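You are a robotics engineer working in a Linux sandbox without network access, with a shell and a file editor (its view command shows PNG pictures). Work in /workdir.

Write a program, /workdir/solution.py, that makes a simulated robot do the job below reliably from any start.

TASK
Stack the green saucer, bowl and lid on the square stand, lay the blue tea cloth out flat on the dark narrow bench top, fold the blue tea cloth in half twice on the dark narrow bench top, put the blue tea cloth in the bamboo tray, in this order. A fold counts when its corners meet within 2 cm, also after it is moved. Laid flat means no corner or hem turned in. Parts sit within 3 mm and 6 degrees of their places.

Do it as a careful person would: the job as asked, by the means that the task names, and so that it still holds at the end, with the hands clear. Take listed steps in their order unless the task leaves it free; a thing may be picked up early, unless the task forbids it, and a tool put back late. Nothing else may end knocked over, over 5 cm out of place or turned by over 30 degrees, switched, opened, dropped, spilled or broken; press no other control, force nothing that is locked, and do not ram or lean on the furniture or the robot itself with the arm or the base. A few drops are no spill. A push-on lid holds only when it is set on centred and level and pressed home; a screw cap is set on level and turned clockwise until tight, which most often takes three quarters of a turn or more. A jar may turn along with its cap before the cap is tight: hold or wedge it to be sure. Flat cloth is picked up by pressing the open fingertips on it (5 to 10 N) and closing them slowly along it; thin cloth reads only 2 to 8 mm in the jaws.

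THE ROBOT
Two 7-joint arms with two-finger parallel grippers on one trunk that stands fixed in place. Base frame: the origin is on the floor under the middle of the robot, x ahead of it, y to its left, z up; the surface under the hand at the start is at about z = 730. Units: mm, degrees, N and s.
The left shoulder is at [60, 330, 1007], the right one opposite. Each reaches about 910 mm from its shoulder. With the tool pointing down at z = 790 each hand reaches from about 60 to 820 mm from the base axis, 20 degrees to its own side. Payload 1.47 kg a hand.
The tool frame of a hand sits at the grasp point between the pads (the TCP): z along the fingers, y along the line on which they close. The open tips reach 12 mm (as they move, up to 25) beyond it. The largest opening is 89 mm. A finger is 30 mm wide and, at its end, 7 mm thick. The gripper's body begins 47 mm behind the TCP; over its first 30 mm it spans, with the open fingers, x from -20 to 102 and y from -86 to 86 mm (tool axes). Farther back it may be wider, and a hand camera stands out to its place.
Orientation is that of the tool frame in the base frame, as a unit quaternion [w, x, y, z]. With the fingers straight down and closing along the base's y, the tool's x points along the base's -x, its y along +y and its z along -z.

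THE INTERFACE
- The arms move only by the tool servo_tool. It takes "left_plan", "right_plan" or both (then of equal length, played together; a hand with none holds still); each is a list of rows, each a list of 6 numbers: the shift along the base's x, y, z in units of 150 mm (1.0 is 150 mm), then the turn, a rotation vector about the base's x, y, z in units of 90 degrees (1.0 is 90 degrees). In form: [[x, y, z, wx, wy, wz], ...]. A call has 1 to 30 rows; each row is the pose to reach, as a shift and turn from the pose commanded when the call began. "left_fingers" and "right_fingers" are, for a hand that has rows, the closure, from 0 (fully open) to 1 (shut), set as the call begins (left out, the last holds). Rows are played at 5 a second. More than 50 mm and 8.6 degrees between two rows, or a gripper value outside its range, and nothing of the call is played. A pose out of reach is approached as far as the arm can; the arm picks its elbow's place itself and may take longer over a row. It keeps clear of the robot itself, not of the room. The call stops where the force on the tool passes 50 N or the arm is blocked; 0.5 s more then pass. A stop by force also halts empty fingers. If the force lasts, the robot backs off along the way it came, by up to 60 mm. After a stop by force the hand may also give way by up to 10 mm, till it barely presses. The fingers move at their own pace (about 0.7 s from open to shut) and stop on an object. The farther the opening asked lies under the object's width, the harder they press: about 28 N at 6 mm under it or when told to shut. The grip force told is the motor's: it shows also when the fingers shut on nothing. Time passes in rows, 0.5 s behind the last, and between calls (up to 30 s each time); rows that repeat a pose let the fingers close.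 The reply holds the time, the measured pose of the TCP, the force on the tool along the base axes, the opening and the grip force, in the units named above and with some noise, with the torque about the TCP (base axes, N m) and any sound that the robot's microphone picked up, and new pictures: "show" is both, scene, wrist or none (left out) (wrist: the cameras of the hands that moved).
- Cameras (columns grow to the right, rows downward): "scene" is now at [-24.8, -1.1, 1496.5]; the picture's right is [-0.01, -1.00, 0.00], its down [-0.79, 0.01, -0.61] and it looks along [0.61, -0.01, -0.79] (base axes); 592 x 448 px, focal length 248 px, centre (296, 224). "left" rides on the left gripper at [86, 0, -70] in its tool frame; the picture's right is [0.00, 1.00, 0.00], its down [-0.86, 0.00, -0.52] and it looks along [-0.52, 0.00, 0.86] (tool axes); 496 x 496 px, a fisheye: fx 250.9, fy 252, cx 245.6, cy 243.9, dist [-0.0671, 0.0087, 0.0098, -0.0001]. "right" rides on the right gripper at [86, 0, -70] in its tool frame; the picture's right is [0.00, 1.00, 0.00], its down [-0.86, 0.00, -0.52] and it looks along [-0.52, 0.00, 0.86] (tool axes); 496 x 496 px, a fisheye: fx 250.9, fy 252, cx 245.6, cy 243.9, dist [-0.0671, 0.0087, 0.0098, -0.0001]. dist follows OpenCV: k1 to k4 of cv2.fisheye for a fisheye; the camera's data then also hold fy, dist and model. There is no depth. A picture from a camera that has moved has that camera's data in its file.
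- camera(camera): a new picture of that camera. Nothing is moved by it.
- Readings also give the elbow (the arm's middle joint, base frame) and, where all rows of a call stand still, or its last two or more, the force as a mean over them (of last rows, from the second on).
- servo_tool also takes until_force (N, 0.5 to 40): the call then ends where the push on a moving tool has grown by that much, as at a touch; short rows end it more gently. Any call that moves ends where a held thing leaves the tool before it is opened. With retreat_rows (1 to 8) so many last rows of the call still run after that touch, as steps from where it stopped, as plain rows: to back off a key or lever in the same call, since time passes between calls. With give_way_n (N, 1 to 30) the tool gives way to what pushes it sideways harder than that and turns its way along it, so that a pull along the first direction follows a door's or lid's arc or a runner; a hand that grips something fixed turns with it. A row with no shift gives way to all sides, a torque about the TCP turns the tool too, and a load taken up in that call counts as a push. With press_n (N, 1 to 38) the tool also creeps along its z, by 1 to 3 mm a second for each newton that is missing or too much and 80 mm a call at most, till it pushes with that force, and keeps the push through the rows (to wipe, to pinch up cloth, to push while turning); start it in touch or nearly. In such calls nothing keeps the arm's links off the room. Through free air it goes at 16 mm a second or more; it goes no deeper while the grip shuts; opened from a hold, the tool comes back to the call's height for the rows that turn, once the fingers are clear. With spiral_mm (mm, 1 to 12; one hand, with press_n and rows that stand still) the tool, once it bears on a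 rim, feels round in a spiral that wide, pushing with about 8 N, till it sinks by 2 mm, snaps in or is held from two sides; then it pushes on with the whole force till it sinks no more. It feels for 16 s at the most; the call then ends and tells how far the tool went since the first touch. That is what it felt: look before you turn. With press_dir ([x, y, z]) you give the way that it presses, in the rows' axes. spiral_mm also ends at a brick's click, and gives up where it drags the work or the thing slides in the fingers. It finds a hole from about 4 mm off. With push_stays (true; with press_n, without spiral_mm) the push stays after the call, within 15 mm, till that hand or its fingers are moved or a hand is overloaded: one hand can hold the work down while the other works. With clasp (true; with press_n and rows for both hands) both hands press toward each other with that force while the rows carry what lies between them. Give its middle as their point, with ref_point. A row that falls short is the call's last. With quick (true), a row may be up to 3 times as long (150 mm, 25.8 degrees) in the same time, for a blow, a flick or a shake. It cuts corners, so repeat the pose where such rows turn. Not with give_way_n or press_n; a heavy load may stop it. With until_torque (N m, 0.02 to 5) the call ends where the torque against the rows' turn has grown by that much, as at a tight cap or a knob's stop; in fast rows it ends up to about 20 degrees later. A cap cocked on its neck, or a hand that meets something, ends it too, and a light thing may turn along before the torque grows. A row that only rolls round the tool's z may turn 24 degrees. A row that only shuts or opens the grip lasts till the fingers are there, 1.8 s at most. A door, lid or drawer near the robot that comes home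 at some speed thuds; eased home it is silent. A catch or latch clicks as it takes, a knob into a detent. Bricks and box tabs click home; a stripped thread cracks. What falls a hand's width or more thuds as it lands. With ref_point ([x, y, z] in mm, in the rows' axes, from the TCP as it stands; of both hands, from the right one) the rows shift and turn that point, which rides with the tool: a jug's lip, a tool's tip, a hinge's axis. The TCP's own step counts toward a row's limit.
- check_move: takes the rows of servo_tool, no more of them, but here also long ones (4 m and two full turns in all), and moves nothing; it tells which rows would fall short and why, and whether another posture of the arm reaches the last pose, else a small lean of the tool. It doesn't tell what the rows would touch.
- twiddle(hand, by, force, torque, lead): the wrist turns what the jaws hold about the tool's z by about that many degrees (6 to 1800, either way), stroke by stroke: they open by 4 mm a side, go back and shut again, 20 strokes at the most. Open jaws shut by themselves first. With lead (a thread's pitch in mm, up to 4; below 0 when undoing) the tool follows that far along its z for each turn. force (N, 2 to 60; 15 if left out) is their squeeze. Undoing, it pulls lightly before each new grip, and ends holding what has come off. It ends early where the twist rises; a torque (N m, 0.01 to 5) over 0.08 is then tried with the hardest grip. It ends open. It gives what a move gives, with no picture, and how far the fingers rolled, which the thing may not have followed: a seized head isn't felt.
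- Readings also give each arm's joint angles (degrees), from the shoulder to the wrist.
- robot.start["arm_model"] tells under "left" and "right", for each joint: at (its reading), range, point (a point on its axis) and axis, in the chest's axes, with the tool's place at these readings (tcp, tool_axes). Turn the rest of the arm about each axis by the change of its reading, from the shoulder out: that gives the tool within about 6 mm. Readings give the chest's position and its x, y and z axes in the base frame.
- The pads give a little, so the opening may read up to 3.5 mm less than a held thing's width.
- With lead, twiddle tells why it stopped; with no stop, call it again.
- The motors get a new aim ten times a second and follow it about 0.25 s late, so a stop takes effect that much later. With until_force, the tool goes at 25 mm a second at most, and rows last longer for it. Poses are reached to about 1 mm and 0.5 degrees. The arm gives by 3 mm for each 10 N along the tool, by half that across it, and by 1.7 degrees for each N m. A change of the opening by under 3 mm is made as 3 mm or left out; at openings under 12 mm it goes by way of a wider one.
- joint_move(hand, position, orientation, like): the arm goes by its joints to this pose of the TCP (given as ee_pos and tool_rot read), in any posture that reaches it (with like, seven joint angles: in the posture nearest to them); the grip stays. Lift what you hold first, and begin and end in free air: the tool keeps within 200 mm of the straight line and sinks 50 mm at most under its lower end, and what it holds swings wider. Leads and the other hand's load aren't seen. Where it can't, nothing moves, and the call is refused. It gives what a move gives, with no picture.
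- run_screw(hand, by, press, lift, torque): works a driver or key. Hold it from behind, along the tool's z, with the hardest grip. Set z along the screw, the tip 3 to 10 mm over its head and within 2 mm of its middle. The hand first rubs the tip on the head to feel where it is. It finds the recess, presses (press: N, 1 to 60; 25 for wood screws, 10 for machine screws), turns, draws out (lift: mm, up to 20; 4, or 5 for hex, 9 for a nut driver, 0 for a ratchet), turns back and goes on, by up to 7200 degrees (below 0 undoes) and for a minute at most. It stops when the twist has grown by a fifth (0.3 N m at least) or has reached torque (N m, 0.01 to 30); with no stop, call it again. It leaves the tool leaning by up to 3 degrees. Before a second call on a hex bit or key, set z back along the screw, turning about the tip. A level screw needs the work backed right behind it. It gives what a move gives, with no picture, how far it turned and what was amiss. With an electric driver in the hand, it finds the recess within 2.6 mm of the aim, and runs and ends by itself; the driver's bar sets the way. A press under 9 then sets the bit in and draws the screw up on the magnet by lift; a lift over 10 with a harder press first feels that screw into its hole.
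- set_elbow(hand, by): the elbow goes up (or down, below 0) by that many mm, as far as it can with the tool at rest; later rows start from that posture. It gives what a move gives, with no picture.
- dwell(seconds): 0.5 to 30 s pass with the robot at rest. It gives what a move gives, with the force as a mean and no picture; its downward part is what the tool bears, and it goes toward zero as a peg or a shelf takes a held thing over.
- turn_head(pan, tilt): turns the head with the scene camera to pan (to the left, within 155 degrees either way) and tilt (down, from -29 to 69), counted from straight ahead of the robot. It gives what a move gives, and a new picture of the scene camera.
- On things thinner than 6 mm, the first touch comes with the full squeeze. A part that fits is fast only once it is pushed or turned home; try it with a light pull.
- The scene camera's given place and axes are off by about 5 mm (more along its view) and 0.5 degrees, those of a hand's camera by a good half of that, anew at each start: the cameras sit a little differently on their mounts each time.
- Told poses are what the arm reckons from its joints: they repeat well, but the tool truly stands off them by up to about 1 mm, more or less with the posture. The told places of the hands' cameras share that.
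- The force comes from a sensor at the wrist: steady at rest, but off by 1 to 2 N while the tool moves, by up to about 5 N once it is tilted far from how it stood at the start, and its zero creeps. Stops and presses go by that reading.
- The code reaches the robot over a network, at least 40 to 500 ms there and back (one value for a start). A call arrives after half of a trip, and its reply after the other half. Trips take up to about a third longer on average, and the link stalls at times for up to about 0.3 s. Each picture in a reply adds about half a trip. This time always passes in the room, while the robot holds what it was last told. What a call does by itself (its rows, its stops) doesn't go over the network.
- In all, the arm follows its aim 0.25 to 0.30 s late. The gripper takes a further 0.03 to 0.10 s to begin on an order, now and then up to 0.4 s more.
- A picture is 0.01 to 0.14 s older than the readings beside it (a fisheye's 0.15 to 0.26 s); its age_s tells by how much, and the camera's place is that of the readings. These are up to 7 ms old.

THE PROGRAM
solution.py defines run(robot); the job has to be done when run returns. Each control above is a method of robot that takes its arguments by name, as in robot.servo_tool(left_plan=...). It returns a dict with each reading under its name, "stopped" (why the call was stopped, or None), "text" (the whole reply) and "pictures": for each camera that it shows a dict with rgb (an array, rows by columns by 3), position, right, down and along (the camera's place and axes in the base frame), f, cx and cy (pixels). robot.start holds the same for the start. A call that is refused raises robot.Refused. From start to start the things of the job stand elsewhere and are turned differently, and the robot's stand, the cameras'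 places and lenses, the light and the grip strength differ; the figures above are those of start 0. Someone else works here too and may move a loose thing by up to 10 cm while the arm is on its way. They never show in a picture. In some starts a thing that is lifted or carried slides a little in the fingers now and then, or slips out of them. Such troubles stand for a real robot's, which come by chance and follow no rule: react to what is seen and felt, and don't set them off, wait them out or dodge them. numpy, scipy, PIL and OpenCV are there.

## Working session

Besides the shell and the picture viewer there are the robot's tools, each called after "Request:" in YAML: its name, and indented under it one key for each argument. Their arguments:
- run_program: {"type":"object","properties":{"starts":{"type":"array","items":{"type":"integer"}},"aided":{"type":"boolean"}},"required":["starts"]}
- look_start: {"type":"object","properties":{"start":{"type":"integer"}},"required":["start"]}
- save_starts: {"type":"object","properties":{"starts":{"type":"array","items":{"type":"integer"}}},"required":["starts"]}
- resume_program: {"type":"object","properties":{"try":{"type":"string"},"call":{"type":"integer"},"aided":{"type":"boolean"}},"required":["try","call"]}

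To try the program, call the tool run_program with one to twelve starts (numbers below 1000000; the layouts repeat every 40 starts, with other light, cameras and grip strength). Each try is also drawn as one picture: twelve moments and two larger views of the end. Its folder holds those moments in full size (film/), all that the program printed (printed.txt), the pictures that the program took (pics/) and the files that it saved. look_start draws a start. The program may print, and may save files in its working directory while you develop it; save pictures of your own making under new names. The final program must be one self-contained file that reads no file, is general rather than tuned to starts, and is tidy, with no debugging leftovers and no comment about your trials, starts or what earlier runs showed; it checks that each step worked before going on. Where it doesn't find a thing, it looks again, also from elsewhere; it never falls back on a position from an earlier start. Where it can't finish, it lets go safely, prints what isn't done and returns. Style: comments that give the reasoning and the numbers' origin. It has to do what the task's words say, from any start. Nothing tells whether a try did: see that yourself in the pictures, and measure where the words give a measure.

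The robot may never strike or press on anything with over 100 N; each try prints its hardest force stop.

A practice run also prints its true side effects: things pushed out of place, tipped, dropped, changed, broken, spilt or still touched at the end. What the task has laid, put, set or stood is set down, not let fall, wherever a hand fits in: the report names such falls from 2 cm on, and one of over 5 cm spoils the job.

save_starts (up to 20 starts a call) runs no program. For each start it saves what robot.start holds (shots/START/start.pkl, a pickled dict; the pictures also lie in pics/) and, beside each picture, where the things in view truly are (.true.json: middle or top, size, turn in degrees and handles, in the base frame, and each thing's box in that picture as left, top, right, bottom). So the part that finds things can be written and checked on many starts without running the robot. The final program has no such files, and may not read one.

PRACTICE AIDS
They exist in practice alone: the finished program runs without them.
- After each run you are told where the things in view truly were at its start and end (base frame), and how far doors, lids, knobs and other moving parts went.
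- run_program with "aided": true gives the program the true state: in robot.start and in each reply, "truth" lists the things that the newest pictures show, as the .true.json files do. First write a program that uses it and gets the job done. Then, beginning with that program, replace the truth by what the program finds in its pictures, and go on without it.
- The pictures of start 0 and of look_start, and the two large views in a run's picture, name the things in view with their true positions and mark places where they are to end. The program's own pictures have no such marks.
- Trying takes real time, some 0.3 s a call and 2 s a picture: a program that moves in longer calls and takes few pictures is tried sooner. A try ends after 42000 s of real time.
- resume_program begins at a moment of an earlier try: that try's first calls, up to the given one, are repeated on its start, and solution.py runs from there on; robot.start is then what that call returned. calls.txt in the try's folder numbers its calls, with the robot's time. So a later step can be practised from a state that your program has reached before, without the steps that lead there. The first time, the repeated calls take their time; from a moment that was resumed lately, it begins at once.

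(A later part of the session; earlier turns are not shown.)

```bash
cd /workdir && cat src/d_cloth.py src/g_hands.py
```

```text
# ---------------------------------------------------------------- finding the cloth

FULL = 280.0            # the cloth's side when it is quite smooth
CLOTH = 270.0           # and with the crinkles that it has from lying in a heap
HALF = FULL / 2
FLAT = CLOTH + 8        # the outline in a picture takes in the cloth's thickness and some blur
PITCH = CLOTH / 8       # of the white stripes; the first runs along one edge, so the opposite edge is plain


def line_through(points):
    """A line as a point and a direction."""
    return points.mean(0), np.linalg.svd(points - points.mean(0), full_matrices=False)[2][0]


def crossing(a, b):
    return a[0] + a[1] * np.linalg.lstsq(np.column_stack([a[1], -b[1]]), b[0] - a[0], rcond=None)[0][0]


class Corner(NamedTuple):
    """A tip of the cloth's outline."""
    place: np.ndarray
    sides: np.ndarray   # directions of the two sides, away from the tip: onward round the outline, and back
    arc: float          # how far round the outline it lies
    likeness: float     # to a real corner, from 0 to 1; a fold can make a tip too
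    crossed: int        # the side on which the stripes end
    striped: bool       # whether a stripe runs along the other side


class Cloth:
    """The cloth's outline, anticlockwise at 1 mm steps, as one picture shows it at height z."""

    def __init__(self, view, outline, z, whole):
        self.view, self.outline, self.z, self.whole = view, outline, z, whole
        self.middle = (outline.min(0) + outline.max(0)) / 2
        self.corners, self.dent = self.four_sides()
        near_right, far_right, far_left, near_left = self.corners
        self.depths = norm(np.array([far_left - near_left, far_right - near_right]))
        self.widths = norm(np.array([near_left - near_right, far_left - far_right]))
        self.diagonals = norm(self.corners[:2] - self.corners[2:])
        self.yaw = bearing(far_left + far_right - near_left - near_right)

    def four_sides(self):
        """The four-sided figure that fits the outline, anticlockwise from its near right corner; and the
        farthest that it is from the outline, which a corner or a piece of hem turned in makes large."""
        centre, _, yaw = cv2.minAreaRect(self.outline.astype(np.float32))
        axes = unit(wrap(yaw, 90) + np.array([0, 90])).T
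        own = (self.outline - centre) @ axes.T
        own /= np.abs(own).max(0)
        lines = []
        for axis, way in ((0, -1), (1, -1), (0, 1), (1, 1)):
            run = self.outline[(way * own[:, axis] > np.abs(own[:, 1 - axis])) & (np.abs(own[:, 1 - axis]) < 0.8)]
            if len(run) < 20:
                return centre + 50 * unit(np.arange(225, 585, 90)).T, np.inf
            lines.append(line_through(run))
        corners = np.array([crossing(lines[i], lines[(i + 1) % 4]) for i in range(4)])
        border = np.linspace(corners, np.roll(corners, 1, 0), 30).reshape(-1, 1, 2)
        return corners, norm(border - self.outline).min(1).max()

    def cuts(self):
        """How far the outline falls short of each corner."""
        return norm(self.corners[:, None] - self.outline).min(1)

    def measures(self, depth, width, within, dent):
        """Whether it is a rectangle of this size along x and y."""
        return (self.whole and self.dent < dent and np.ptp(self.diagonals) < 2.5 * within
                and np.abs([self.depths - depth, self.widths - width]).max() < within)

    def flaws(self):
        """All the millimetres by which it differs from a flat square."""
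        return np.abs([self.depths - FLAT, self.widths - FLAT]).sum() + np.ptp(self.diagonals) + self.dent

    def lies_open(self):
        """Whether it is about flat, but for a pleat along y."""
        return self.dent < 18 and np.abs(self.widths - FLAT).max() < 16 and abs(self.yaw) < 20 and self.depths.min() > 170

    def is_flat(self, dent=9.5):
        """A crease dents the outline by up to 9 mm; a corner or a hem can't be turned in by so little."""
        return self.measures(FLAT, FLAT, 8, dent)

    def is_halved(self):
        """Whether it is a neat strip, along y or along x. What overhangs the front edge is not in the outline."""
        across, along = sorted((self.depths, self.widths), key=np.mean)
        return (self.whole and self.dent < 14 and np.ptp(self.diagonals) < 25 and np.abs(along - FULL + 10).max() < 26
                and abs(across.mean() - HALF - 3) < 9 and np.ptp(across) < 20)

    def is_packet(self):
        """Whether it is still folded twice, though it may overhang the front edge, and askew."""
        return self.measures(HALF - 8, HALF + 4, within=30, dent=14)

    def is_quartered(self, within=10):
        """Whether it is a neat packet. A fold that is out by 2 cm makes it 1 cm longer along x."""
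        return (self.measures(HALF + 1, HALF + 1, within, dent=within) and self.depths.mean() < HALF + 9
                and not self.stripes_cross())

    def stripes_cross(self):
        """Whether some stripes run across the others, as on a corner that has flapped back within the outline."""
        def between(a, b):
            return np.linspace(a, b, 141)[14:-14]   # near the rim, the hems of the lower layers show

        near_right, far_right, far_left, near_left = self.corners
        points = at_height(between(between(near_right, far_right), between(near_left, far_left)), self.z)
        slopes = np.reshape(np.gradient(self.view.sample(self.view.rgb[..., 1], points)), (2, -1))
        along, across = np.linalg.eigvalsh(np.cov(slopes))
        return along > 0.05 * across    # grain and slight waves make up to 0.03

    def inside(self, xy):
        """How far a point lies inside the outline."""
        return cv2.pointPolygonTest(self.outline.astype(np.float32), tuple(map(float, xy)), True)

    def shows_in(self, view):
        """Whether another picture has the cloth where this one has it."""
        along = np.gradient(self.outline, axis=0)
        inward = along[:, ::-1] * [-1, 1]
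        agree = []
        for way in (1, -1):
            points = at_height(self.outline + 12 * way * inward, self.z)
            points = points[view.sees(points)]
            agree += list((view.sample(view.warm, points) < 0.12) == (way > 0))
        return len(agree) < 40 or np.mean(agree) > 0.8

    def tips(self):
        """The outline's tips, each compared with the stripes of a real corner."""
        count = len(self.outline)
        onward, back = (np.roll(self.outline, shift, 0) - self.outline for shift in (-16, 16))
        angle = np.degrees(np.angle((back @ [1, 1j]) / (onward @ [1, 1j]))) % 360
        sharpest = (angle == ndimage.minimum_filter1d(angle, 33, mode="wrap")) & (angle < 150)
        tips = []
        for i in np.flatnonzero(sharpest):
            lines = [line_through(self.outline[(i + way * np.arange(4, 28)) % count]) for way in (1, -1)]
            sides = np.array([side * np.sign(side @ (point - self.outline[i])) for point, side in lines])
            opening = np.degrees(np.arccos(np.clip(sides[0] @ sides[1], -1, 1)))
            if 35 < opening < 140:
                place = crossing(*lines)
                likeness, crossed, striped = max((self.likeness(place, sides, crossed, striped), crossed, striped)
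                                                 for crossed in (0, 1) for striped in (False, True))
                squareness = np.exp(-((opening - 90) / 40) ** 2 - (norm(place - self.outline[i]) / 12) ** 2)
                # A corner that is curled or doubled hides its stripes, but makes a sharper tip than most folds do.
                sharpness = np.interp(opening, (55, 80), (0.4, 0))
                tips.append(Corner(place, sides, i, max(likeness * squareness, sharpness), crossed, striped))
        return tips

    def likeness(self, place, sides, crossed, striped):
        """Correlation of the pattern near a tip with one kind of corner, allowing for some crumpling."""
        u, v = np.meshgrid(np.arange(3.0, 48), np.arange(3.0, 26, 2))
        best = -1.0
        for skew in np.arange(-0.3, 0.31, 0.15):
            points = place + (u + skew * v * u / PITCH)[..., None] * sides[crossed] + v[..., None] * sides[1 - crossed]
            # In green the bench is as dark as the blue, so only a stripe is bright.
            white = self.view.sample(self.view.rgb[..., 1], at_height(points, self.z))
            for second in np.arange(-6, 4.1, 2) + (PITCH + 2.5 if striped else PITCH - 2.5):
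                pattern = np.exp(-((u - second) / 4) ** 2) + striped * np.exp(-((u - 2.5) / 4) ** 2)
                best = max(best, np.corrcoef(white.ravel(), pattern.ravel())[0, 1])
        return best


def find_cloth(view, wall, z=BENCH_Z + 1):
    """The largest blue patch with its white stripes, or None."""
    points, free = bench_points(view, wall, z, 1.0)
    warm, light = view.sample(view.warm, points), view.sample(view.light, points)
    blue = free & (warm < -0.12) & (view.sample(view.blue, points) > 0.1)
    brown = free & (warm > 0.18)
    if not (blue.any() and brown.any()):
        return None
    near_blue = ndimage.binary_dilation(blue, iterations=7)
    white = free & near_blue & (warm < 0.5 * np.median(warm[brown])) & (light > np.median(light[brown]) - 0.3)
    mask = ndimage.binary_opening(ndimage.binary_closing(blue | white, iterations=2), iterations=2)
    contours = cv2.findContours(mask.astype(np.uint8), cv2.RETR_EXTERNAL, cv2.CHAIN_APPROX_NONE)[0]
    cells = max(contours, key=cv2.contourArea, default=np.zeros((1, 1, 2), np.int32))
    if cv2.contourArea(cells) < 3000:
        return None
    rim = points[cells[:, 0, 1], cells[:, 0, 0]]
    whole = all(view.sees(rim + [*(5 * unit(angle)), 0]).all() for angle in (0, 90, 180, 270))
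    rim = ndimage.gaussian_filter1d(rim[:, :2], 1.5, axis=0, mode="wrap")
    if cv2.contourArea(rim.astype(np.float32), oriented=True) < 0:
        rim = rim[::-1]
    arc = np.cumsum(norm(rim - np.roll(rim, 1, 0)))
    steps = np.arange(arc[0], arc[-1])
    return Cloth(view, np.stack([np.interp(steps, arc, column) for column in rim.T], -1), z, whole)


# ---------------------------------------------------------------- handling the cloth

LAYING_YAW = {"left": 90.0, "right": -270.0}    # jaws along x, and both cameras on the side away from the stack
PINCH_OPENING = 36.0


class Disturbed(Exception):
    """The cloth was moved, missed or lost in the middle of a step: it has to be looked at again."""


class Spoilt(Exception):
    """A fold has gone wrong: the cloth has to be laid flat again."""


def outside(points, thing, width):
    """How far each of some points is outside a square thing."""
    return np.abs((points - thing.place[:2]) @ unit(thing.yaw + np.array([0, 90]))).max(-1) - width / 2


class ClothHands:
    """What the hands can do with the cloth."""

    def __init__(self, bench):
        self.bench = bench
        self.arms = bench.arms
        self.expected = None    # about where the cloth is

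    def lane(self):
        """The y range that is free between the tray and the stand."""
        def half(thing, width):
            return width / 2 * np.abs(unit(thing.yaw)).sum()
        tray, stand = self.bench.tray, self.bench.stand
        return tray.place[1] + half(tray, TRAY_WIDTH), stand.place[1] - half(stand, STAND_WIDTH)

    def room(self, hand, p, gap):
        """Like Bench.room, for fingers that go down to the bench: they also have to miss the stand and the tray's rim."""
        bench = self.bench
        tips = p[:2] + np.array([(x, y * (gap / 2 + 8)) for x in (-15, 15) for y in (-1, 1)]) @ axes_of(p)[:2, :2].T
        rim = max(outside(tips, bench.tray, TRAY_WIDTH).min(), -outside(tips, bench.tray, TRAY_INSIDE).max())
        return min(bench.room(hand, p, gap), 3 + outside(tips, bench.stand, STAND_WIDTH).min(), 3 + rim,
                   10 + tips[:, 0].min() - bench.edge)

    def see(self, hand, z=BENCH_Z + 1):
        """The cloth's whole outline, seen from above."""
        dev_bound()  # DEV
        bench = self.bench
        if self.expected is None:
            self.expected = np.array([bench.wall - 200, np.mean(self.lane())])
        for height in (940, 950, 950):
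            if self.expected[1] < self.lane()[0]:
                hand = "right"      # over the tray, the left hand would come too near to the parked right one
            bench.park(OTHER[hand])
            if self.arms.twisted(hand):
                bench.park(hand)
            cloth = find_cloth(bench.look(hand, self.expected, height, LAYING_YAW[hand]), bench.wall, z)
            if cloth is None:
                cloth = self.search(hand, z)
            self.expected = cloth.middle
            if cloth.whole:
                break
        dev_cloth(cloth)  # DEV
        return cloth

    def search(self, hand, z):
        """Look for the cloth all along one hand's side of the bench, and then along the other's."""
        def find(view):
            return find_cloth(view, self.bench.wall, z)

        try:
            return self.bench.search(hand, "cloth", find)
        except Failed:
            self.bench.park(hand)
            return self.bench.search(OTHER[hand], "cloth", find)

    def move(self, ways, **options):
        trouble = self.arms.move(ways, **options)
        if trouble:
            raise Disturbed(trouble)

    def ways(self, stops):
        """Poses of both hands in their planes of y, at stops of (mm from the front edge, height, lean along x)."""
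        at, edge = self.arms.at, self.bench.edge
        return {hand: [within_reach(hand, pose((edge + x, at[hand][1]), BENCH_Z + z, at[hand][3], (lean, at[hand][5])))
                       for x, z, lean in stops] for hand in HANDS}

    def follow(self, stops, **options):
        self.move(self.ways(stops), **options)

    def touch(self, poses, opening, force, seen=None):
        """Bring the fingertips down on the cloth and press. Two hands turn well apart, and then close in.

        If a smooth cloth was `seen`, a last picture from just above it has to agree; a heap gives way too soon for that.
        """
        if min(self.room(hand, p, opening) for hand, p in poses.items()) < 0:
            raise Disturbed("there is no room for the hands")
        over = {hand: within_reach(hand, raised(p, 110)) for hand, p in poses.items()}
        wide = max(150 - norm((poses["left"] - poses["right"])[:2]) / 2, 0) if len(poses) == 2 else 0
        for hand, p in over.items():
            if self.bench.travel(hand, within_reach(hand, p + [0, SIDE[hand] * wide, 0, 0, 0, 0]), gap=opening):
                raise Disturbed("a hand did not get over the cloth")
        self.move({hand: [over[hand], raised(p, 9 - short_by(opening))] for hand, p in poses.items()}, step=25, hold=1)
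        if seen and not seen.shows_in(self.bench.picture(next(iter(poses)))):
            raise Disturbed("the cloth was moved")
        if not self.press(poses, force):
            raise Disturbed("the fingers did not get down to the cloth")

    def press(self, hands, force):
        """A light press creeps slowly, so wait till it is felt. Returns whether it was."""
        for share in (0.6, 0.6, 0.6, 0.35):
            self.arms.stay(hands, 6, press_n=force, push_stays=True)
            if all(self.arms.push(hand) > share * force for hand in hands):
                return True
        dprint('   press', [(self.arms.readings[h + '_contact_force'], self.arms.at[h].round(1)) for h in hands])  # DEV
        return False

    def slide(self, shifts, force, turns=None, step=9, push_stays=False):
        """Draw the cloth over the bench under the pressing fingertips, which grip it better than the bench does."""
        self.move({hand: [within_reach(hand, self.arms.at[hand] + [*shift, 0, turns[hand] if turns else 0, 0, 0])]
                   for hand, shift in shifts.items()}, step=step, press_n=force, push_stays=push_stays)
        if not push_stays:
            self.withdraw(shifts)

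    def pinch(self, poses, seen=None):
        """Gather a pleat between the fingertips under pressure."""
        self.touch(poses, PINCH_OPENING, 7, seen)
        self.arms.stay(poses, 4, press_n=7, gap=0)
        self.tighten(poses, 4)

    def tighten(self, hands, rise):
        """Fingers that bear on the bench don't shut wholly, so rise a little and shut them again."""
        arms = self.arms
        arms.move({hand: [raised(arms.at[hand], rise)] for hand in hands}, hold=2, gap=0)
        for hand in hands:
            arms.sync(hand)
        dev_state('pinched')  # DEV
        if not all(self.holds(hand) for hand in hands):
            arms.stay(hands, 3, gap=40)     # nothing has been lifted, so the cloth may stay as it lies
            raise Disturbed("the fingers caught nothing")

    def holds(self, hand):
        return 0.8 < self.arms.gap(hand) < 14

    def check_held(self, hands):
        if not all(self.holds(hand) for hand in hands):
            raise Disturbed("the fingers are empty")

    def withdraw(self, hands):
        at = self.arms.at
        self.arms.move({hand: [raised(at[hand], 40), within_reach(hand, raised(at[hand], 130))] for hand in hands}, step=25)

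    def trail(self, hand):
        """Lay down a cloth that one hand holds. Drawn over the front edge, it doesn't bunch."""
        edge, lane, yaw = self.bench.edge, np.mean(self.lane()), self.arms.at[hand][3]
        yaw = np.clip(yaw, yaw_range(hand, (edge + 260, lane))[0] + 25, yaw_range(hand, (edge, lane))[1] - 25)
        stops = [(120, 330), (10, 330), (10, 215), (110, 135), (240, 60), (270, 20)]
        self.arms.go(hand, within_reach(hand, pose(self.arms.at[hand], BENCH_Z + 250, self.arms.at[hand][3])),
                     *[within_reach(hand, pose((edge + x, lane), BENCH_Z + z, yaw)) for x, z in stops], step=22, hold=1)
        self.arms.stay([hand], 4, gap=40)
        self.withdraw([hand])
        self.expected = np.array([edge + 150, lane])

    def let_go(self):
        """After a mishap, set down on the bench whatever is still held, and raise the hands."""
        arms, bench = self.arms, self.bench
        # Let go near the front edge, a cloth that hangs over it would slide to the floor.
        lifted = [hand for hand in HANDS if self.holds(hand)
                  and (arms.at[hand][2] > BENCH_Z + 30 or arms.at[hand][0] < bench.edge + 110)][:1]
        for hand in HANDS:
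            if hand not in lifted:
                arms.stay([hand], 3, gap=40)
                if arms.at[hand][2] < bench.TRAVEL_Z:
                    self.withdraw([hand])
        for hand in lifted:
            bench.park(OTHER[hand])
            self.trail(hand)
```

```bash
cd /workdir && cat src/h_spread.py
```

```text
# ---------------------------------------------------------------- laying the cloth flat

class Grip(NamedTuple):
    """Where to pinch a corner, and the direction in which the hem to be held up leaves it."""
    place: np.ndarray
    hem: float


class Spreader:
    """Holds the cloth up by two neighbouring corners, draws it onto the bench over the front edge and smooths it.

    The edge straightens the hem that hangs free. If a grip was not at a real
    corner, the cloth still ends more open than it was, and the next round does better.
    """

    ALONG = 17.0        # from the corner to the pinch along the hem: half a finger's width
    FLAP = 50.0         # from the hem to the pinch: long enough to be laid out and then pressed on
    MARGIN = 12.0       # from the bench's front edge to the flat cloth
    SPAN = CLOTH - 2 * ALONG - 3
    AWKWARD = 30.0      # the most that a pair of pinches may be, as plan() counts it

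    def __init__(self, hands):
        self.hands, self.bench, self.arms = hands, hands.bench, hands.arms
        self.tried = []     # tips that have been pinched; if a place comes up again, that try led nowhere
        self.slides = 0     # pulls and turns since the cloth was last laid
        self.held = []      # bearings, as they lie now, of the sides by which it has been laid
        self.missed = False  # whether the last pair of pinches caught nothing

    def grip_at(self, cloth, corner, side, inset, opening):
        hem = corner.sides[side]
        inward = hem[::-1] * ([-1, 1] if side == 0 else [1, -1])
        along = self.ALONG + 2 + inset * max(corner.sides[0] @ corner.sides[1], 0)
        # Where a fold cuts the corner off, go on along the hem till both fingertips are on the cloth.
        places = corner.place + (along + np.arange(0, 45, 5))[:, None] * hem + (inset + 2) * inward
        jaw = opening / 2 * inward
        return Grip(max(places, key=lambda xy: min(4, cloth.inside(xy - jaw), cloth.inside(xy + jaw))), bearing(hem))

    def pairs(self, cloth):
        """Pairs of tips, the likeliest to be neighbouring corners first: their worth, the tips and the hem's length."""
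        tips, pairs = cloth.tips(), []
        for a, b in product(tips, tips):
            span, arc = norm(a.place - b.place), (b.arc - a.arc) % len(cloth.outline)
            if 115 < span < FULL + 25 and arc < len(cloth.outline) / 2 + 30:
                # The stripes cross the hem between a striped and a plain corner, and run along that between like ones.
                real = (min(a.likeness, b.likeness) > 0.55
                        and (a.crossed == 0, b.crossed == 1) == (a.striped != b.striped,) * 2)
                worth = a.likeness + b.likeness + 0.3 * real + 0.3 * np.exp(-((arc - CLOTH) / 70) ** 2) + span / 1000
                # The far side is the handiest. But a hem that is turned in only falls out if it hangs free, so the
                # sides take turns; the near one has to wait till it has come round.
                side = bearing(b.place - a.place)
                turns = sum(abs(wrap(side - other)) < 45 for other in self.held + [-90] * bool(self.held))
                worth += 0.25 * unit(side)[1] - 0.75 * turns - 0.3 * min(self.stale(a), self.stale(b))
                pairs.append((worth, a, b, CLOTH if real else min(arc + 5, CLOTH)))
        return sorted(pairs, key=lambda pair: -pair[0])

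    def stale(self, tip):
        return sum(norm(tip.place - place) < 10 for place in self.tried)

    def options(self, hand, grip, opening):
        """The best few ways to take a grip: their worth, the pose, and the yaw at which the hem then runs along y."""
        end = (self.bench.edge + CLOTH - self.FLAP, np.mean(self.hands.lane()) + SIDE[hand] * self.SPAN / 2)
        turn = wrap(-90 * SIDE[hand] - grip.hem)
        found = []
        for square_on in (90 * SIDE[hand] - turn, 270 * SIDE[hand] - turn):
            for yaw in square_on + np.array([0, -10, 10, -20, 20]):
                for lean in (0, -6, 6, -11, 11, -16, 16):   # for reach, or to keep the wrists apart
                    p = within_reach(hand, pose(grip.place, BENCH_Z, yaw, lean * unit(yaw)))
                    room = min(self.hands.room(hand, p, opening),
                               self.bench.room(hand, pose(end, BENCH_Z + 20, yaw + turn), PINCH_OPENING))
                    # A pinch gathers nothing if one fingertip is 5 mm higher than the other.
                    uneven = opening * np.radians(p[4:] @ unit(yaw + 90))
                    worth = (3 * min(room - 8, 0) + 10 * min(room - 4, 0) - 2 * uneven ** 2 - norm(p[4:]) ** 2 / 30
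                             - abs(yaw - square_on) / 4)
                    found.append((worth, p, yaw + turn))
        return sorted(found, key=lambda option: -option[0])[:22]

    def plan(self, cloth, a, b, inset, opening):
        """The best way to take two tips: how awkward it is, the poses, and the yaws at which the hem runs along y."""
        best, gaps = (np.inf, None, None), dict.fromkeys(HANDS, PINCH_OPENING)
        if unit(bearing(b.place - a.place))[1] < -0.5:
            return best     # on the near side the arms would have to cross
        for left, right in product(self.options("left", self.grip_at(cloth, b, 1, inset, opening), opening),
                                   self.options("right", self.grip_at(cloth, a, 0, inset, opening), opening)):
            worths, poses, yaws = (dict(zip(HANDS, column)) for column in zip(left, right))
            awkward = -sum(worths.values())
            if awkward < best[0]:
                # The robot blocks its arms at some 40 mm from each other. On the way down they are still in the open.
                over = {hand: within_reach(hand, raised(p, 120)) for hand, p in poses.items()}
                awkward += 2 * max(42 - apart(poses, gaps), 32 - apart(over, gaps), 0)
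                if opening and awkward < min(best[0], self.AWKWARD):
                    awkward += 3 * max(28 - min(apart(stop, dict.fromkeys(HANDS, 0)) for stop in self.swing(poses, yaws)), 0)
                best = min(best, (awkward, poses, yaws), key=lambda plan: plan[0])
        return best

    def middle(self):
        """The place where both hands have the most room and reach."""
        return np.array([self.bench.edge + 145, np.mean(self.hands.lane())])

    def fetch(self, cloth, turn=0.0):
        """Slide the whole cloth to the middle, and turn it on the way."""
        hands, goal = self.hands, self.middle()
        inner = cloth.outline.mean(0)
        hand = min(HANDS, key=lambda hand: norm(inner - SHOULDER[hand]))
        lean = lean_to_reach(hand, inner)
        yaw = self.bench.best_yaw(hand, lambda yaw: [pose(inner, BENCH_Z, yaw, lean), pose(goal, BENCH_Z, yaw + turn, lean)],
                                  90 * SIDE[hand], gap=55)
        dprint('  fetch', (goal - cloth.middle).round(), round(turn))  # DEV
        self.bench.park(OTHER[hand])
        hands.touch({hand: pose(inner, BENCH_Z + 8, yaw, lean)}, 55, 4)
        hands.slide({hand: goal - cloth.middle}, 4, {hand: turn})
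        hands.expected = goal
        self.held = [side + turn for side in self.held]

    def pull_apart(self, poses, yaws, length):
        """Press on two tips and draw the hem between them straight, along x or y. That makes room for two pinches."""
        across, centre = (poses["left"] - poses["right"])[:2], (poses["left"] + poses["right"])[:2] / 2
        heading = 90 * round(bearing(across) % 360 / 90) % 360
        along, outward = unit(heading), unit(heading - 90)
        # Neither tip may move toward the rest of the cloth: pushed, it would buckle.
        out = min((centre - self.middle()) @ outward + abs(across @ outward) / 2 + 5, 125)
        centre = self.middle() + out * outward + [15 * abs(along[0]), 0]
        dprint('  pull', *(p[[0, 1, 3]].round() for p in poses.values()), 'to %.0f' % length)  # DEV
        self.hands.touch(poses, 0, 4)
        ends = {}
        for hand, p in poses.items():
            shift = centre + SIDE[hand] * (length / 2 - self.ALONG - 2) * along - p[:2]
            # Fingers that trail come upright under their wrist: leaning, the camera is too low to pass over the stack.
            way = unit(bearing(shift))
            righting = way * np.clip(-p[4:] @ way, 0, np.degrees(norm(shift) / WRIST_HEIGHT))
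            ends[hand] = [within_reach(hand, self.arms.at[hand] + [*shift, 0, yaws[hand] + heading - 90 - p[3], *righting])]
        # If one of the tips is the end of a fold, the cloth comes taut long before the hem's length is drawn.
        self.arms.move(ends, step=6, press_n=4, until_force=10)
        dprint('   pulled', self.arms.readings['stopped'], [((self.arms.at[h] - ends[h][0]).round(), self.arms.readings[h + '_contact_force']) for h in HANDS])  # DEV
        self.hands.withdraw(HANDS)

    def swing(self, start, yaws):
        """Poses that lift two pinched corners till the cloth hangs free, swing them into line with y and stretch the hem."""
        across, middle = (start["left"] - start["right"])[:2], (start["left"] + start["right"])[:2] / 2
        span, above = min(norm(across), self.SPAN), (min(middle[0], self.bench.edge + 150), np.mean(self.hands.lane()))

        def line(share, span=span, leaning=1):
            heading = bearing(across) + share * wrap(90 - bearing(across))
            centre = middle + share * (above - middle)
            # Swinging on the way up keeps the nearer hand from rising into the other's forearm.
            z = BENCH_Z + CLOTH - np.interp(share, (0, 0.3, 0.65, 1), (200, 100, 30, 0))
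            return {hand: within_reach(hand, pose(
                centre + SIDE[hand] * span / 2 * unit(heading), z, p[3] + share * (yaws[hand] - p[3]),
                leaning * p[4:] @ unit(bearing(across)) * unit(heading))) for hand, p in start.items()}

        return [line(share) for share in np.linspace(0, 1, 7)] + [line(1, self.SPAN, 0)]

    def hold_up(self, yaws):
        *stops, taut = self.swing(dict(self.arms.at), yaws)
        self.hands.move({hand: [stop[hand] for stop in stops] for hand in HANDS}, step=25, hold=1)
        # Points that are nearer to each other than two corners come taut sooner.
        self.arms.move({hand: [taut[hand]] for hand in HANDS}, step=2.5, until_force=3)
        dev_state('taut')  # DEV
        self.hands.check_held(HANDS)

    def lay(self):
        """Lay the flap beyond the pinches on the front of the bench, and draw the rest up over the edge by it."""
        hands, edge = self.hands, self.bench.edge

        def shifts(to):
            return {hand: (edge + to - self.arms.at[hand][0], 0) for hand in HANDS}

        hands.follow([(-15, CLOTH, 0)], step=25, hold=3)
        hands.follow([(-15, 110, 0)], step=20)
        # Leaning and backing off as the flap comes down lays it out ahead. Only near the edge does enough hang to
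        # take up the slack. Where the robot's body is in the way, the hands lean less or stay farther in.
        for x, lean in ((3, 20), (3, 15), (18, 20), (3, 10), (18, 15), (18, 10), (3, 5), (18, 5), (30, 0)):
            stops = [(x + 37, self.FLAP + 12, lean), (x + 33, self.FLAP - 4, lean), (x, 11, lean)]
            if self.arms.reaches(hands.ways(stops + [(x - 5, 11, lean + 1)])):
                break
        dprint('   x %d lean %d' % (x, lean))  # DEV
        hands.follow(stops[:1], step=20)
        hands.follow(stops[1:] + [(45, 11, lean), (50, 7, 0)], step=5, hold=1)
        hands.press(HANDS, 5)
        # The jaws stay shut till more lies on the bench than hangs. Opened under pressure, they undo their own pleats.
        hands.slide(shifts(125), 5, push_stays=True)
        self.arms.stay(HANDS, 5, gap=48, press_n=5)
        dev_state('opened')  # DEV
        hands.slide(shifts(CLOTH - self.FLAP + 30), 3)
        hands.expected = np.array([edge + HALF + 10, np.mean(hands.lane())])

    def smooth(self, cloth):
        """Draw out a pleat by the far hem. The rest of the cloth's weight holds against it."""
        ahead, left = unit(cloth.yaw), unit(cloth.yaw + 90)
        inward = max(self.bench.edge + self.MARGIN + 5 - cloth.corners[:, 0].min(), 0)
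        poses, shifts = {}, {}
        for hand, corner, depth in zip(HANDS, cloth.corners[[2, 1]], cloth.depths):
            offsets = cloth.outline - corner
            hem = offsets[(np.abs(offsets @ left + SIDE[hand] * 24) < 10) & (offsets @ ahead > -40)]
            place = corner - SIDE[hand] * 24 * left + ((np.median(hem @ ahead) if len(hem) else 0) - 17) * ahead
            shifts[hand] = (max(FLAT - depth + 4, 0) + inward) * ahead + 1.5 * SIDE[hand] * left
            poses[hand] = pose(place, BENCH_Z, LAYING_YAW[hand] + cloth.yaw, lean_to_reach(hand, place + shifts[hand]))
        self.hands.touch(poses, 0, 3, cloth)
        self.hands.slide(shifts, 3)
        self.hands.expected = cloth.middle + np.mean(list(shifts.values()), axis=0) / 2

    def press_diagonal(self, cloth, insets):
        """Press on two opposite corners, {index: how far in}. Returns each hand's corner and the way out over it."""
        corners = dict(zip(HANDS, sorted(insets, key=lambda i: -cloth.corners[i][1])))
        ways = {hand: unit(bearing(cloth.corners[i] - cloth.corners[i - 2])) for hand, i in corners.items()}
        self.hands.touch({hand: pose(cloth.corners[i] - insets[i] * ways[hand], BENCH_Z, LAYING_YAW[hand],
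                                     lean_to_reach(hand, cloth.corners[i])) for hand, i in corners.items()}, 0, 4, cloth)
        return corners, ways

    def square_up(self, cloth):
        """Stretch the shorter diagonal: that takes out wrinkles, and a cloth that lies skewed doesn't fold true."""
        first = np.argmin(cloth.diagonals)
        ways = self.press_diagonal(cloth, {first: 35, first + 2: 35})[1]
        # It springs back by about 3 mm at each end.
        pull = max(np.ptp(cloth.diagonals), FULL * np.sqrt(2) - 2 - cloth.diagonals[first]) / 2 + 3
        self.hands.slide({hand: pull * ways[hand] for hand in HANDS}, 4, step=1.5)

    def corner_heights(self, cloth):
        """How far the corners stand up, from their shift between two views. In one view they may well look flat."""
        bench, tips, places = self.bench, [], []
        farthest = min(cloth.middle[0] + 120, bench.wall - 140, 660)    # beyond that the hand would have to lean
        for x in (farthest, farthest - 230):
            view = bench.look("left", (x, cloth.middle[1]), 950, LAYING_YAW["left"])
            outline = (find_cloth(view, bench.wall) or cloth).outline
            tips.append(outline[(outline @ unit(cloth.yaw + np.arange(225, 585, 90))).argmax(0)])
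            places.append(view.place)
        return norm(tips[0] - tips[1]) * (places[0][2] - BENCH_Z) / norm(places[0] - places[1])

    def stroke(self, cloth, corner):
        """Stroke a corner that stands up or lies back outward and press it down, while the other hand holds the cloth."""
        corners, ways = self.press_diagonal(cloth, {corner: 65, (corner + 2) % 4: 35})
        hand = min(corners, key=lambda hand: corners[hand] != corner)
        skimming = raised(self.arms.at[hand], 4)
        self.hands.move({hand: [skimming, skimming + [*(52 * ways[hand]), 0, 0, 0, 0]]}, step=6)
        self.hands.press([hand], 5)
        self.hands.withdraw(HANDS)

    def relay(self, cloth):
        """Do the next thing toward laying the cloth anew by its likeliest corners. Returns whether it was laid."""
        if cloth.dent > 30:     # a heap has no sides
            self.held = []
        pairs = self.pairs(cloth)[:5]
        missed, self.missed = self.missed, False
        dprint('pairs', ' '.join('%.2f(%.1f %.1f %.0f/%.0f)' % (w, a.likeness, b.likeness, norm(a.place - b.place), L) for w, a, b, L in pairs))  # DEV
        for worth, a, b, length in pairs:
            if missed or worth < pairs[0][0] - 0.35 and self.slides < 3:
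                break
            if self.slides < 3 and norm(a.place - b.place) < length - 18:
                awkward, poses, yaws = self.plan(cloth, a, b, 16, 0)
                if awkward < 1.5 * self.AWKWARD:
                    self.slides += 1
                    return self.pull_apart(poses, yaws, length)
            awkward, poses, yaws = self.plan(cloth, a, b, self.FLAP, PINCH_OPENING)
            dprint('   awkward %.0f' % awkward)  # DEV
            if awkward < self.AWKWARD:
                dprint('  take', *(p[[0, 1, 3, 4, 5]].round() for p in poses.values()))  # DEV
                self.tried += [a.place, b.place]
                self.slides, self.missed = 0, True
                self.hands.pinch(poses)
                self.missed = False
                self.hold_up(yaws)
                self.lay()
                self.held = [side + 90 - bearing(b.place - a.place) for side in self.held] + [90]
                return True
        if pairs and self.slides < 3:
            # The best pair can't be taken as it lies, or has been missed there: turn it to the far side.
            self.slides += 1
            _, a, b, _ = pairs[0]
            return self.fetch(cloth, wrap(90 - bearing(b.place - a.place)))
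        return self.shake_out(cloth)

    def shake_out(self, cloth):
        """Where two hands find no hold, lift the cloth by one tip and let it down again: that shows other corners."""
        options = []
        for tip, side, hand in product(cloth.tips(), (0, 1), HANDS):
            worth, p, _ = self.options(hand, self.grip_at(cloth, tip, side, 35, PINCH_OPENING), PINCH_OPENING)[0]
            options.append((tip.likeness + worth / 30 - 0.3 * self.stale(tip), tip.place, hand, p))
        if not options:
            return self.fetch(cloth)
        _, place, hand, p = max(options, key=lambda option: option[0])
        self.tried.append(place)
        self.slides = 0
        dprint('  shake', hand, p[[0, 1, 3]].round())  # DEV
        self.bench.park(OTHER[hand])
        self.hands.pinch({hand: p})
        self.hands.trail(hand)
        return True

    def take_out(self, cloth):
        """Lift the cloth out of the tray by its top layer, near the corner where the hems end."""
        place = self.bench.tray.place[:2] + np.clip(cloth.middle + 30 - self.bench.tray.place[:2], -45, 45)

        def poses_at(yaw):
            return [within_reach("right", pose(place, BENCH_Z + 10, yaw))]

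        self.bench.park("left")
        self.hands.pinch({"right": poses_at(self.bench.best_yaw("right", poses_at, -135, gap=PINCH_OPENING))[0]})
        self.hands.trail("right")

    def improve(self, cloth, idle):
        """Do the next thing for a cloth that lies open, but for a pleat, wrinkles or a bent corner.

        `idle` counts the rounds that have brought nothing. Returns whether there was nothing to do."""
        right, left = self.hands.lane()
        if cloth.corners[:, 1].min() < right - 5 or cloth.corners[:, 1].max() > left + 5:
            self.fetch(cloth, -cloth.yaw)
        elif cloth.depths.min() < FLAT - 12 or cloth.corners[:, 0].min() < self.bench.edge + self.MARGIN:
            self.smooth(cloth)
        elif not cloth.is_flat() and idle % 2 and cloth.cuts().max() > 9:
            dprint('  dog-ear')  # DEV
            self.stroke(cloth, cloth.cuts().argmax())
        elif not cloth.is_flat() or idle < 2 and np.ptp(cloth.diagonals) > 4.5:
            self.square_up(cloth)
        else:
            heights = self.corner_heights(cloth)
            dprint('   heights', heights.round())  # DEV
            # A creased tip springs back to some 12 mm however it is pressed; 5 mm more is the measurement's error.
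            if heights.max() < 17:
                return True
            self.stroke(cloth, heights.argmax())
        return False

    def spread(self):
        """Returns the cloth once it is seen to lie flat and square."""
        least, idle = np.inf, 0
        lays = 0  # DEV
        for _ in range(80):
            cloth = self.hands.see("left")
            idle, least = 0 if cloth.flaws() < least - 4 else idle + 1, min(least, cloth.flaws())
            try:
                if outside(cloth.middle, self.bench.tray, TRAY_WIDTH) < 0:
                    self.take_out(cloth)
                elif np.abs(cloth.middle - self.middle()).max() > 60:
                    self.fetch(cloth, -cloth.yaw * cloth.lies_open())
                elif cloth.is_packet():     # its layers would only slide along together
                    self.shake_out(cloth)
                    least = np.inf
                elif cloth.lies_open() and idle < (4 if cloth.is_flat(dent=16) else 2):
                    if self.improve(cloth, idle):
                        return cloth
                elif self.relay(cloth):
                    least = np.inf
                    lays += 1  # DEV
                    if lays > MAXLAYS: raise Failed('dev bound')  # DEV
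            except Disturbed as trouble:
                print(f"Spreading the cloth: {trouble}; looking again.")
                dprint('  !!', trouble)  # DEV
                self.hands.let_go()
                self.bench.locate_tray()
        raise Failed("the cloth could not be laid flat")
```

View /workdir/runs/102_start9006/film.png

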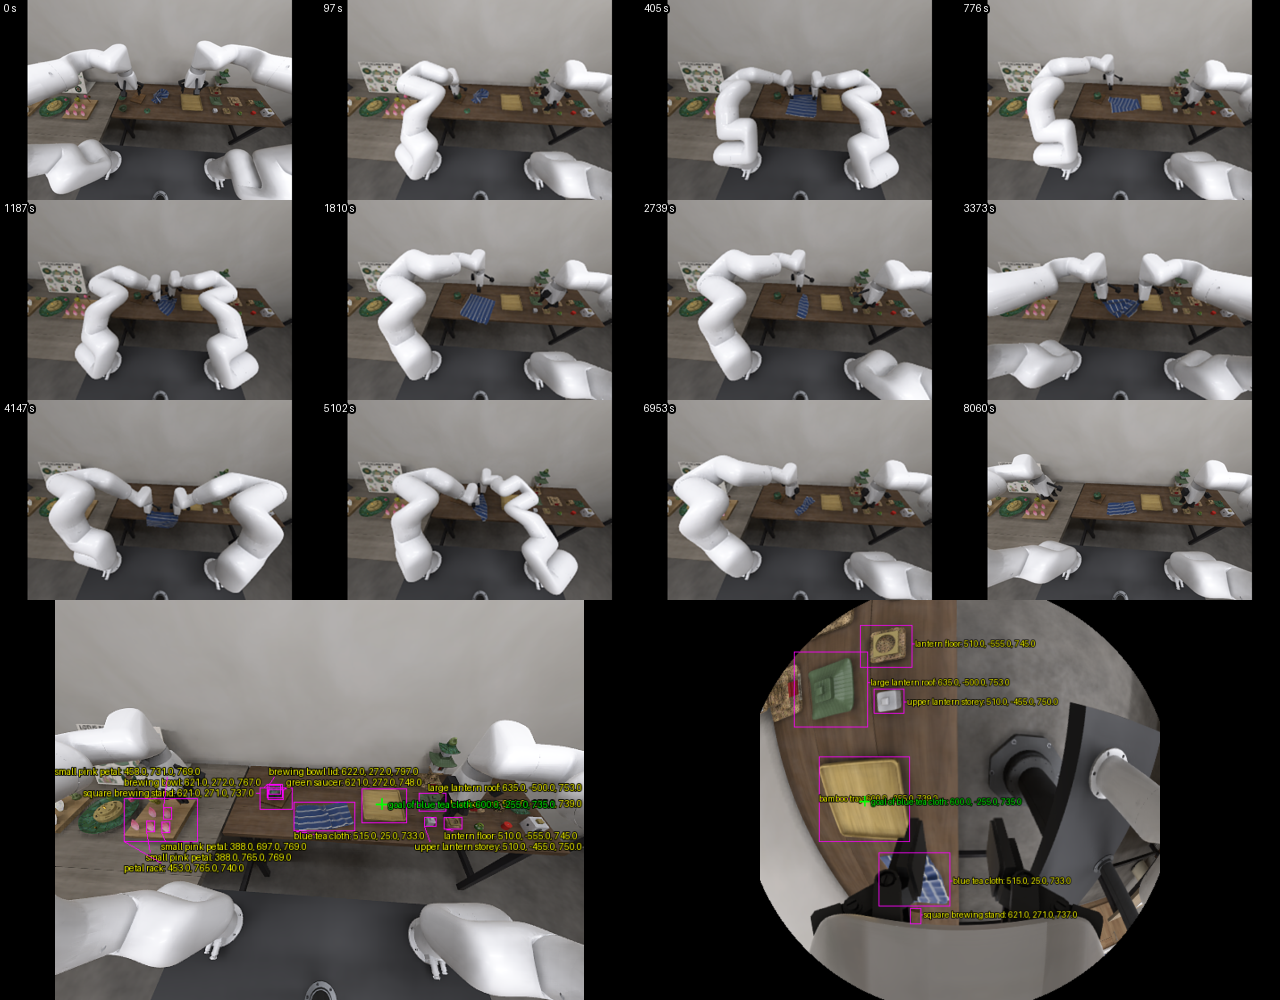

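View /workdir/runs/102_start9027/film.png

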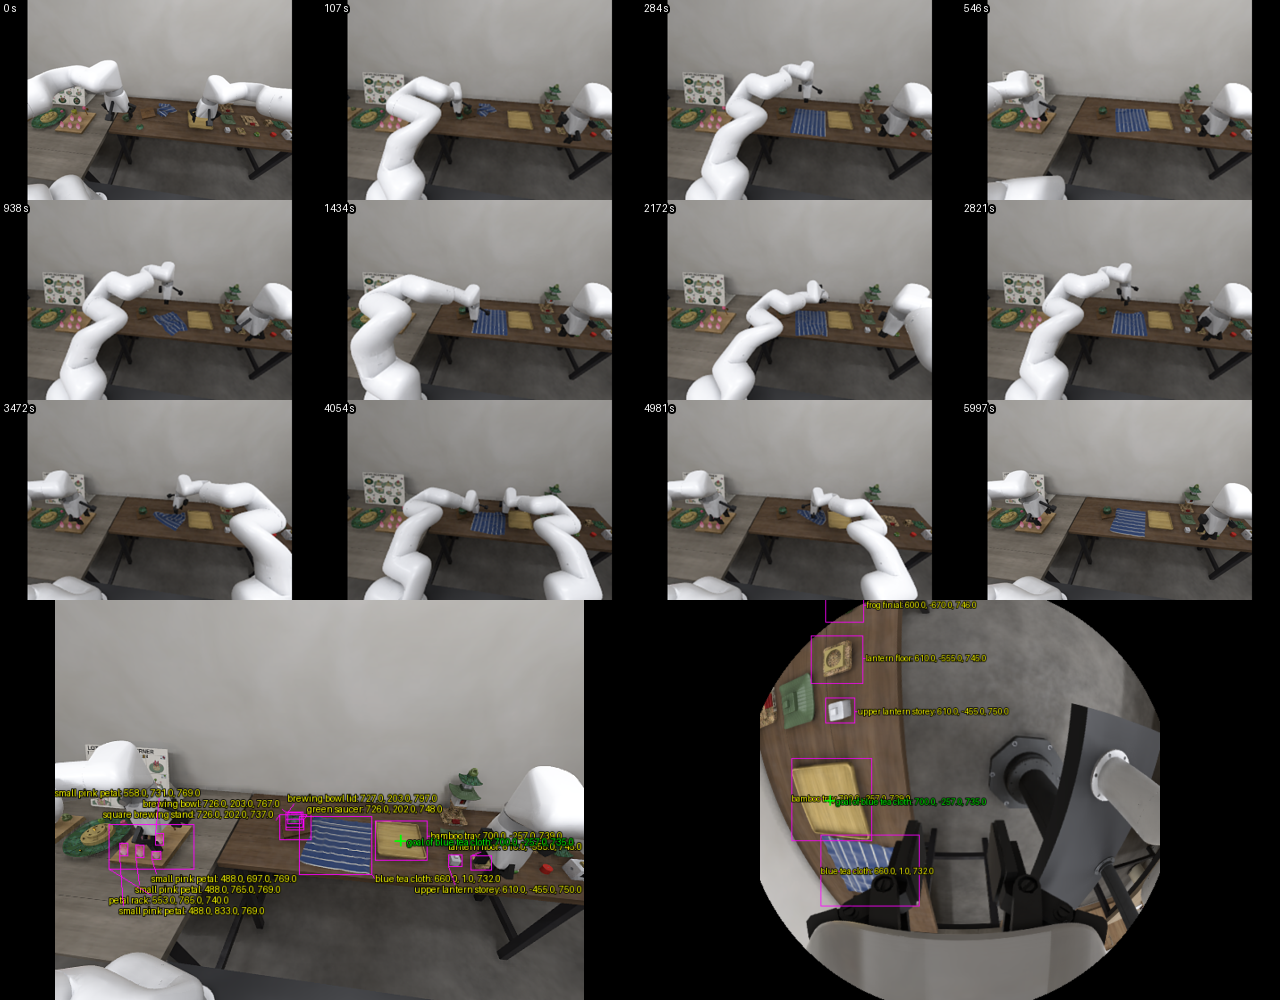

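```bash
cd /workdir && cat src/e_bench.py && ls runs/102_start9006/pics | head -8 && cat runs/102_start9006/pics/$(ls runs/102_start9006/pics | grep json | sed -n 40p) && cat ur.py uv.py | head -80
```

```text
# ---------------------------------------------------------------- working over the bench

class Bench:
    """The arms, their cameras, and what has been found on the bench so far."""

    TRAVEL_Z = 850.0        # fingertips clear the finished stack (810) and the heap of cloth
    REST = {"left": (400, 500), "right": (400, -380)}   # the right hand trails the packet from as far left as y = 260

    def __init__(self, robot):
        self.robot = robot
        self.arms = Arms(robot)
        self.offset = {hand: np.zeros(3) for hand in HANDS}
        self.stand = self.tray = None
        self.parts = {}

    @property
    def wall(self):
        return self.arms.wall

    @property
    def edge(self):
        return self.wall - BENCH_DEPTH

    # ---- keeping clear

    def room(self, hand, p, gap=MAX_GAP, ignore=None):
        """The least margin in mm that a pose leaves to the wall, the tea set and the ends of the arm's ranges."""
        points = hull(p, gap)
        margins = [self.wall - points[:, 0].max()]
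        for part, place in self.parts.items():
            if part is not ignore:
                margins.append(np.maximum(norm(points[:, :2] - place[:2]) - part.radius,
                                          points[:, 2] - place[2] - part.height).min())
        low, high = yaw_range(hand, p[:2])
        # Three mm for a degree: the joint's end may be neared, the furniture may not.
        margins.append(20 + 3 * min(p[3] - low, high - p[3]))
        return min(margins)

    def best_yaw(self, hand, poses_at, liked, **options):
        """The yaw nearest to `liked` of those at which all of poses_at(yaw) have room."""
        def worth(yaw):
            return min(25, *(self.room(hand, p, **options) for p in poses_at(yaw))) - abs(yaw - liked) / 100
        return max(SIDE[hand] * np.arange(-40.0, 400.0, 5.0), key=worth)

    def travel(self, hand, target, z=TRAVEL_Z, **options):
        """Go to a pose at height z or above; the hand turns only where it is well off the wall."""
        here = self.arms.at[hand]
        z = max(z, min(here[2], target[2]))
        ends = [raised(p, max(z - p[2], 0)) for p in (here, target)]
        if abs(target[3] - here[3]) > 10:
            back = [p - [max(p[0] - self.wall + 150, 0), 0, 0, 0, 0, 0] for p in ends]
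            ends[1:1] = back
        way = [within_reach(hand, p) for p in ends] + [target]
        trouble = self.arms.go(hand, *way, hold=1, **options)
        if trouble == "out of reach":
            trouble = self.arms.go(hand, *way[-2:], hold=1)
        return trouble

    def park(self, hand):
        """Take a hand out of the other's way and view."""
        here = self.arms.at[hand]
        rest = pose(self.REST[hand], 970, SIDE[hand] * np.clip(SIDE[hand] * here[3], 60, 300))
        if norm((here - rest)[:3]) > 5:
            self.travel(hand, rest, z=900)
            self.arms.settle_posture(hand, rest)

    # ---- looking

    def picture(self, hand):
        return View(self.robot.camera(camera=hand)["pictures"][hand], self.offset[hand])

    def look(self, hand, xy, z, yaw=None, ahead=10):
        """A picture of a place from fingertip height z. The view is freest 10 degrees ahead of straight down."""
        past = CAMERA[0] - np.tan(np.radians(ahead)) * (z + TIP - CAMERA[2] - BENCH_Z)

        def poses_at(yaw):
            return [within_reach(hand, pose(np.asarray(xy[:2]) + unit(yaw) * past, z, yaw))]

        yaw = self.best_yaw(hand, poses_at, self.arms.at[hand][3] if yaw is None else yaw)
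        self.travel(hand, poses_at(yaw)[0])
        return self.picture(hand)

    def glance(self, hand, xy, heading):
        """A picture of a place from close by, looking toward a heading and 35 degrees down."""
        def poses_at(yaw):
            return [within_reach(hand, pose(xy - 12 * unit(yaw), BENCH_Z + 60, yaw, 30 * unit(yaw)))]

        middle = np.mean(yaw_range(hand, xy))
        self.travel(hand, poses_at(self.best_yaw(hand, poses_at, middle + wrap(heading - middle)))[0])
        return self.picture(hand)

    def search(self, hand, name, find, near=None):
        """Look for a thing where it was, and then from above all along the hand's side of the bench."""
        lookouts = [(min(self.wall - 240, 660), SIDE[hand] * y) for y in (280, 420, 140, 0, 560)]
        for xy in ([] if near is None else [near]) + lookouts:
            found = find(self.look(hand, xy, 940, 90 * SIDE[hand]))
            if found is not None:
                return found
        raise Failed(f"the {name} was not found")

    def calibrate(self, hand, thing, outline_at, z):
        """Measure the camera's offset on a square thing, and return where that is.

        From opposite yaws a sideways offset shifts the thing opposite ways, and
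        an offset in height changes its size.
        """
        views, seen = [], []
        first = self.arms.at[hand][3]
        for yaw in sorted((90 * SIDE[hand], 270 * SIDE[hand]), key=lambda yaw: abs(yaw - first)):
            views.append(self.look(hand, thing.place, z, yaw))
            place, support = views[-1].fit(outline_at(thing.yaw), thing.place, 10, depth=9)
            if support < 0.4:
                return None
            seen.append(place - thing.place)
        terms = np.vstack([np.hstack([np.eye(3)[:, :2], -view.axes.T]) for view in views])
        solution = np.linalg.lstsq(terms, np.concatenate(seen), rcond=None)[0]
        self.offset[hand] = self.offset[hand] + solution[2:]
        return Square(thing.place + [solution[0], solution[1], 0], thing.yaw)

    def measure(self, hand, name, find, outline_at, z):
        """Find a square thing and calibrate on it; start over if it is moved meanwhile."""
        for _ in range(3):
            thing = self.calibrate(hand, self.search(hand, name, lambda view: find(view, self.wall)), outline_at, z)
            if thing is not None:
                return thing
        raise Failed(f"the {name} could not be measured")

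    def survey(self):
        """Bring the arms into a known posture and find the bench, the tray, the stand and the parts."""
        self.arms.move({hand: [pose((350, 280 * SIDE[hand]), 1000, self.arms.at[hand][3])] for hand in HANDS})
        for hand in HANDS:
            self.arms.settle_posture(hand, pose((380, 330 * SIDE[hand]), 1000, 90 * SIDE[hand]))
        wall = find_wall(self.picture("left")) or find_wall(self.picture("right")) \
            or find_wall(self.look("left", (420, 150), 960))
        if wall is None:
            raise Failed("the bench was not found")
        self.arms.wall = wall
        self.tray = self.measure("right", "tray", find_tray, tray_outline, 900)
        self.arms.wall = find_wall(self.picture("right")) or wall
        self.park("right")
        self.stand = self.measure("left", "stand", find_stand, stand_outline, 850)
        view = self.look("left", (self.wall - 240, self.stand.place[1] + 110), 940, 90)
        for part in PARTS:
            place = find_part(view, self.wall, part, self.stand.place)
            self.parts[part] = self.search_part(part) if place is None else place

    def search_part(self, part):
        return self.search("left", part.name, lambda view: find_part(view, self.wall, part, self.stand.place),
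                           self.parts.get(part))

    def locate_tray(self):
        self.tray = self.search("right", "tray", lambda view: find_tray(view, self.wall), self.tray.place)
000_left.json
000_left.png
000_right.json
000_right.png
000_scene.json
000_scene.png
005_left.json
005_left.png
{"position": [568.0, -34.6, 1032.7], "right": [-1.0, -0.0009, -0.002], "down": [-0.0017, 0.8569, 0.5155], "along": [0.0012, 0.5155, -0.8569], "f": 250.9, "cx": 245.6, "cy": 243.9, "fy": 252.0, "dist": [-0.0671, 0.0087, 0.0098, -0.0001], "model": "fisheye", "age_s": 0.246}# ur.py run_dir wall [from to]: replay the cloth's measurement on an unaided run's high pictures; ur.py run wall -v cols size nums...
import sys,cv2,glob,json,numpy as np
from mont import mont
src=''.join(open(f).read() for f in sorted(glob.glob('src/[a-e]_*.py')))
exec('\n'.join(l for l in src.split('\n') if not l.endswith('# DEV')))
d,wall=sys.argv[1],float(sys.argv[2])
F={int(f.split('/')[-1].split('_')[0]):f for f in glob.glob('runs/%s/pics/*.png'%d) if 'scene' not in f}
def view(k):
    p=json.load(open(F[k][:-3]+'json')); p['rgb']=cv2.imread(F[k])[...,::-1]
    return p
if __name__=='__main__':
  if sys.argv[3]=='-v':
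    cols,size=map(int,sys.argv[4:6]); ims=[]
    for k in map(int,sys.argv[6:]):
        v=View(view(k)); c=find_cloth(v,wall,732); half=np.ptp(c.outline,axis=0).max()/2+25
        G=grid(c.middle,half,2*half/size)[::-1,::-1]
        im=np.dstack([v.sample(v.rgb[...,i],at_height(G,c.z)) for i in (2,1,0)]).clip(0,255).astype(np.uint8)[:size,:size].copy()
        for p in c.outline[::3]:
            q=(c.middle+half-p)*size/(2*half); cv2.circle(im,(int(q[1]),int(q[0])),0,(0,0,255),1)
        cv2.putText(im,'%d'%k,(4,14),0,.45,(0,255,255),1); ims.append(im)
    cv2.imwrite('v/a.png',mont(ims,cols))
  else:
    for k in sorted(F):
        if not int(sys.argv[3])<=k<=int(sys.argv[4]) or (len(sys.argv)>5 and sys.argv[5] not in F[k]): continue
        p=view(k)
        if p['position'][2]<1000: continue
        c=find_cloth(View(p),wall,733 if 'right' in F[k] else 731)
        if c: print(k,F[k].split('_')[-1][0],c.middle.round(),'d %.0f %.0f w %.0f %.0f dd %.0f dent %.1f yaw %.0f'%(*c.depths,*c.widths,np.ptp(c.diagonals),c.dent,c.yaw),'F'*bool(c.is_flat())+'H'*bool(c.is_halved())+'P'*bool(c.is_packet())+'Q'*bool(c.is_quartered()),'X'*bool(c.is_packet() and c.stripes_cross()))
# uv.py run_dir cols size picnumbers... : pictures of an unaided run
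import sys,cv2,glob,numpy as np
from mont import mont
d=sys.argv[1]; cols,size=map(int,sys.argv[2:4]); ims=[]
F={int(f.split('/')[-1].split('_')[0]):f for f in glob.glob('runs/%s/pics/*.png'%d) if 'scene' not in f}
for a in sys.argv[4:]:
    ks=[k for k in sorted(F) if int(a.split('-')[0])<=k<=int(a.split('-')[-1])]
    for k in ks:
        im=cv2.resize(cv2.imread(F[k])[20:340,86:406],(size,size),interpolation=cv2.INTER_CUBIC); cv2.putText(im,str(k),(4,16),0,.5,(0,255,255),1); ims.append(im)
cv2.imwrite('v/a.png',mont(ims,cols))
```

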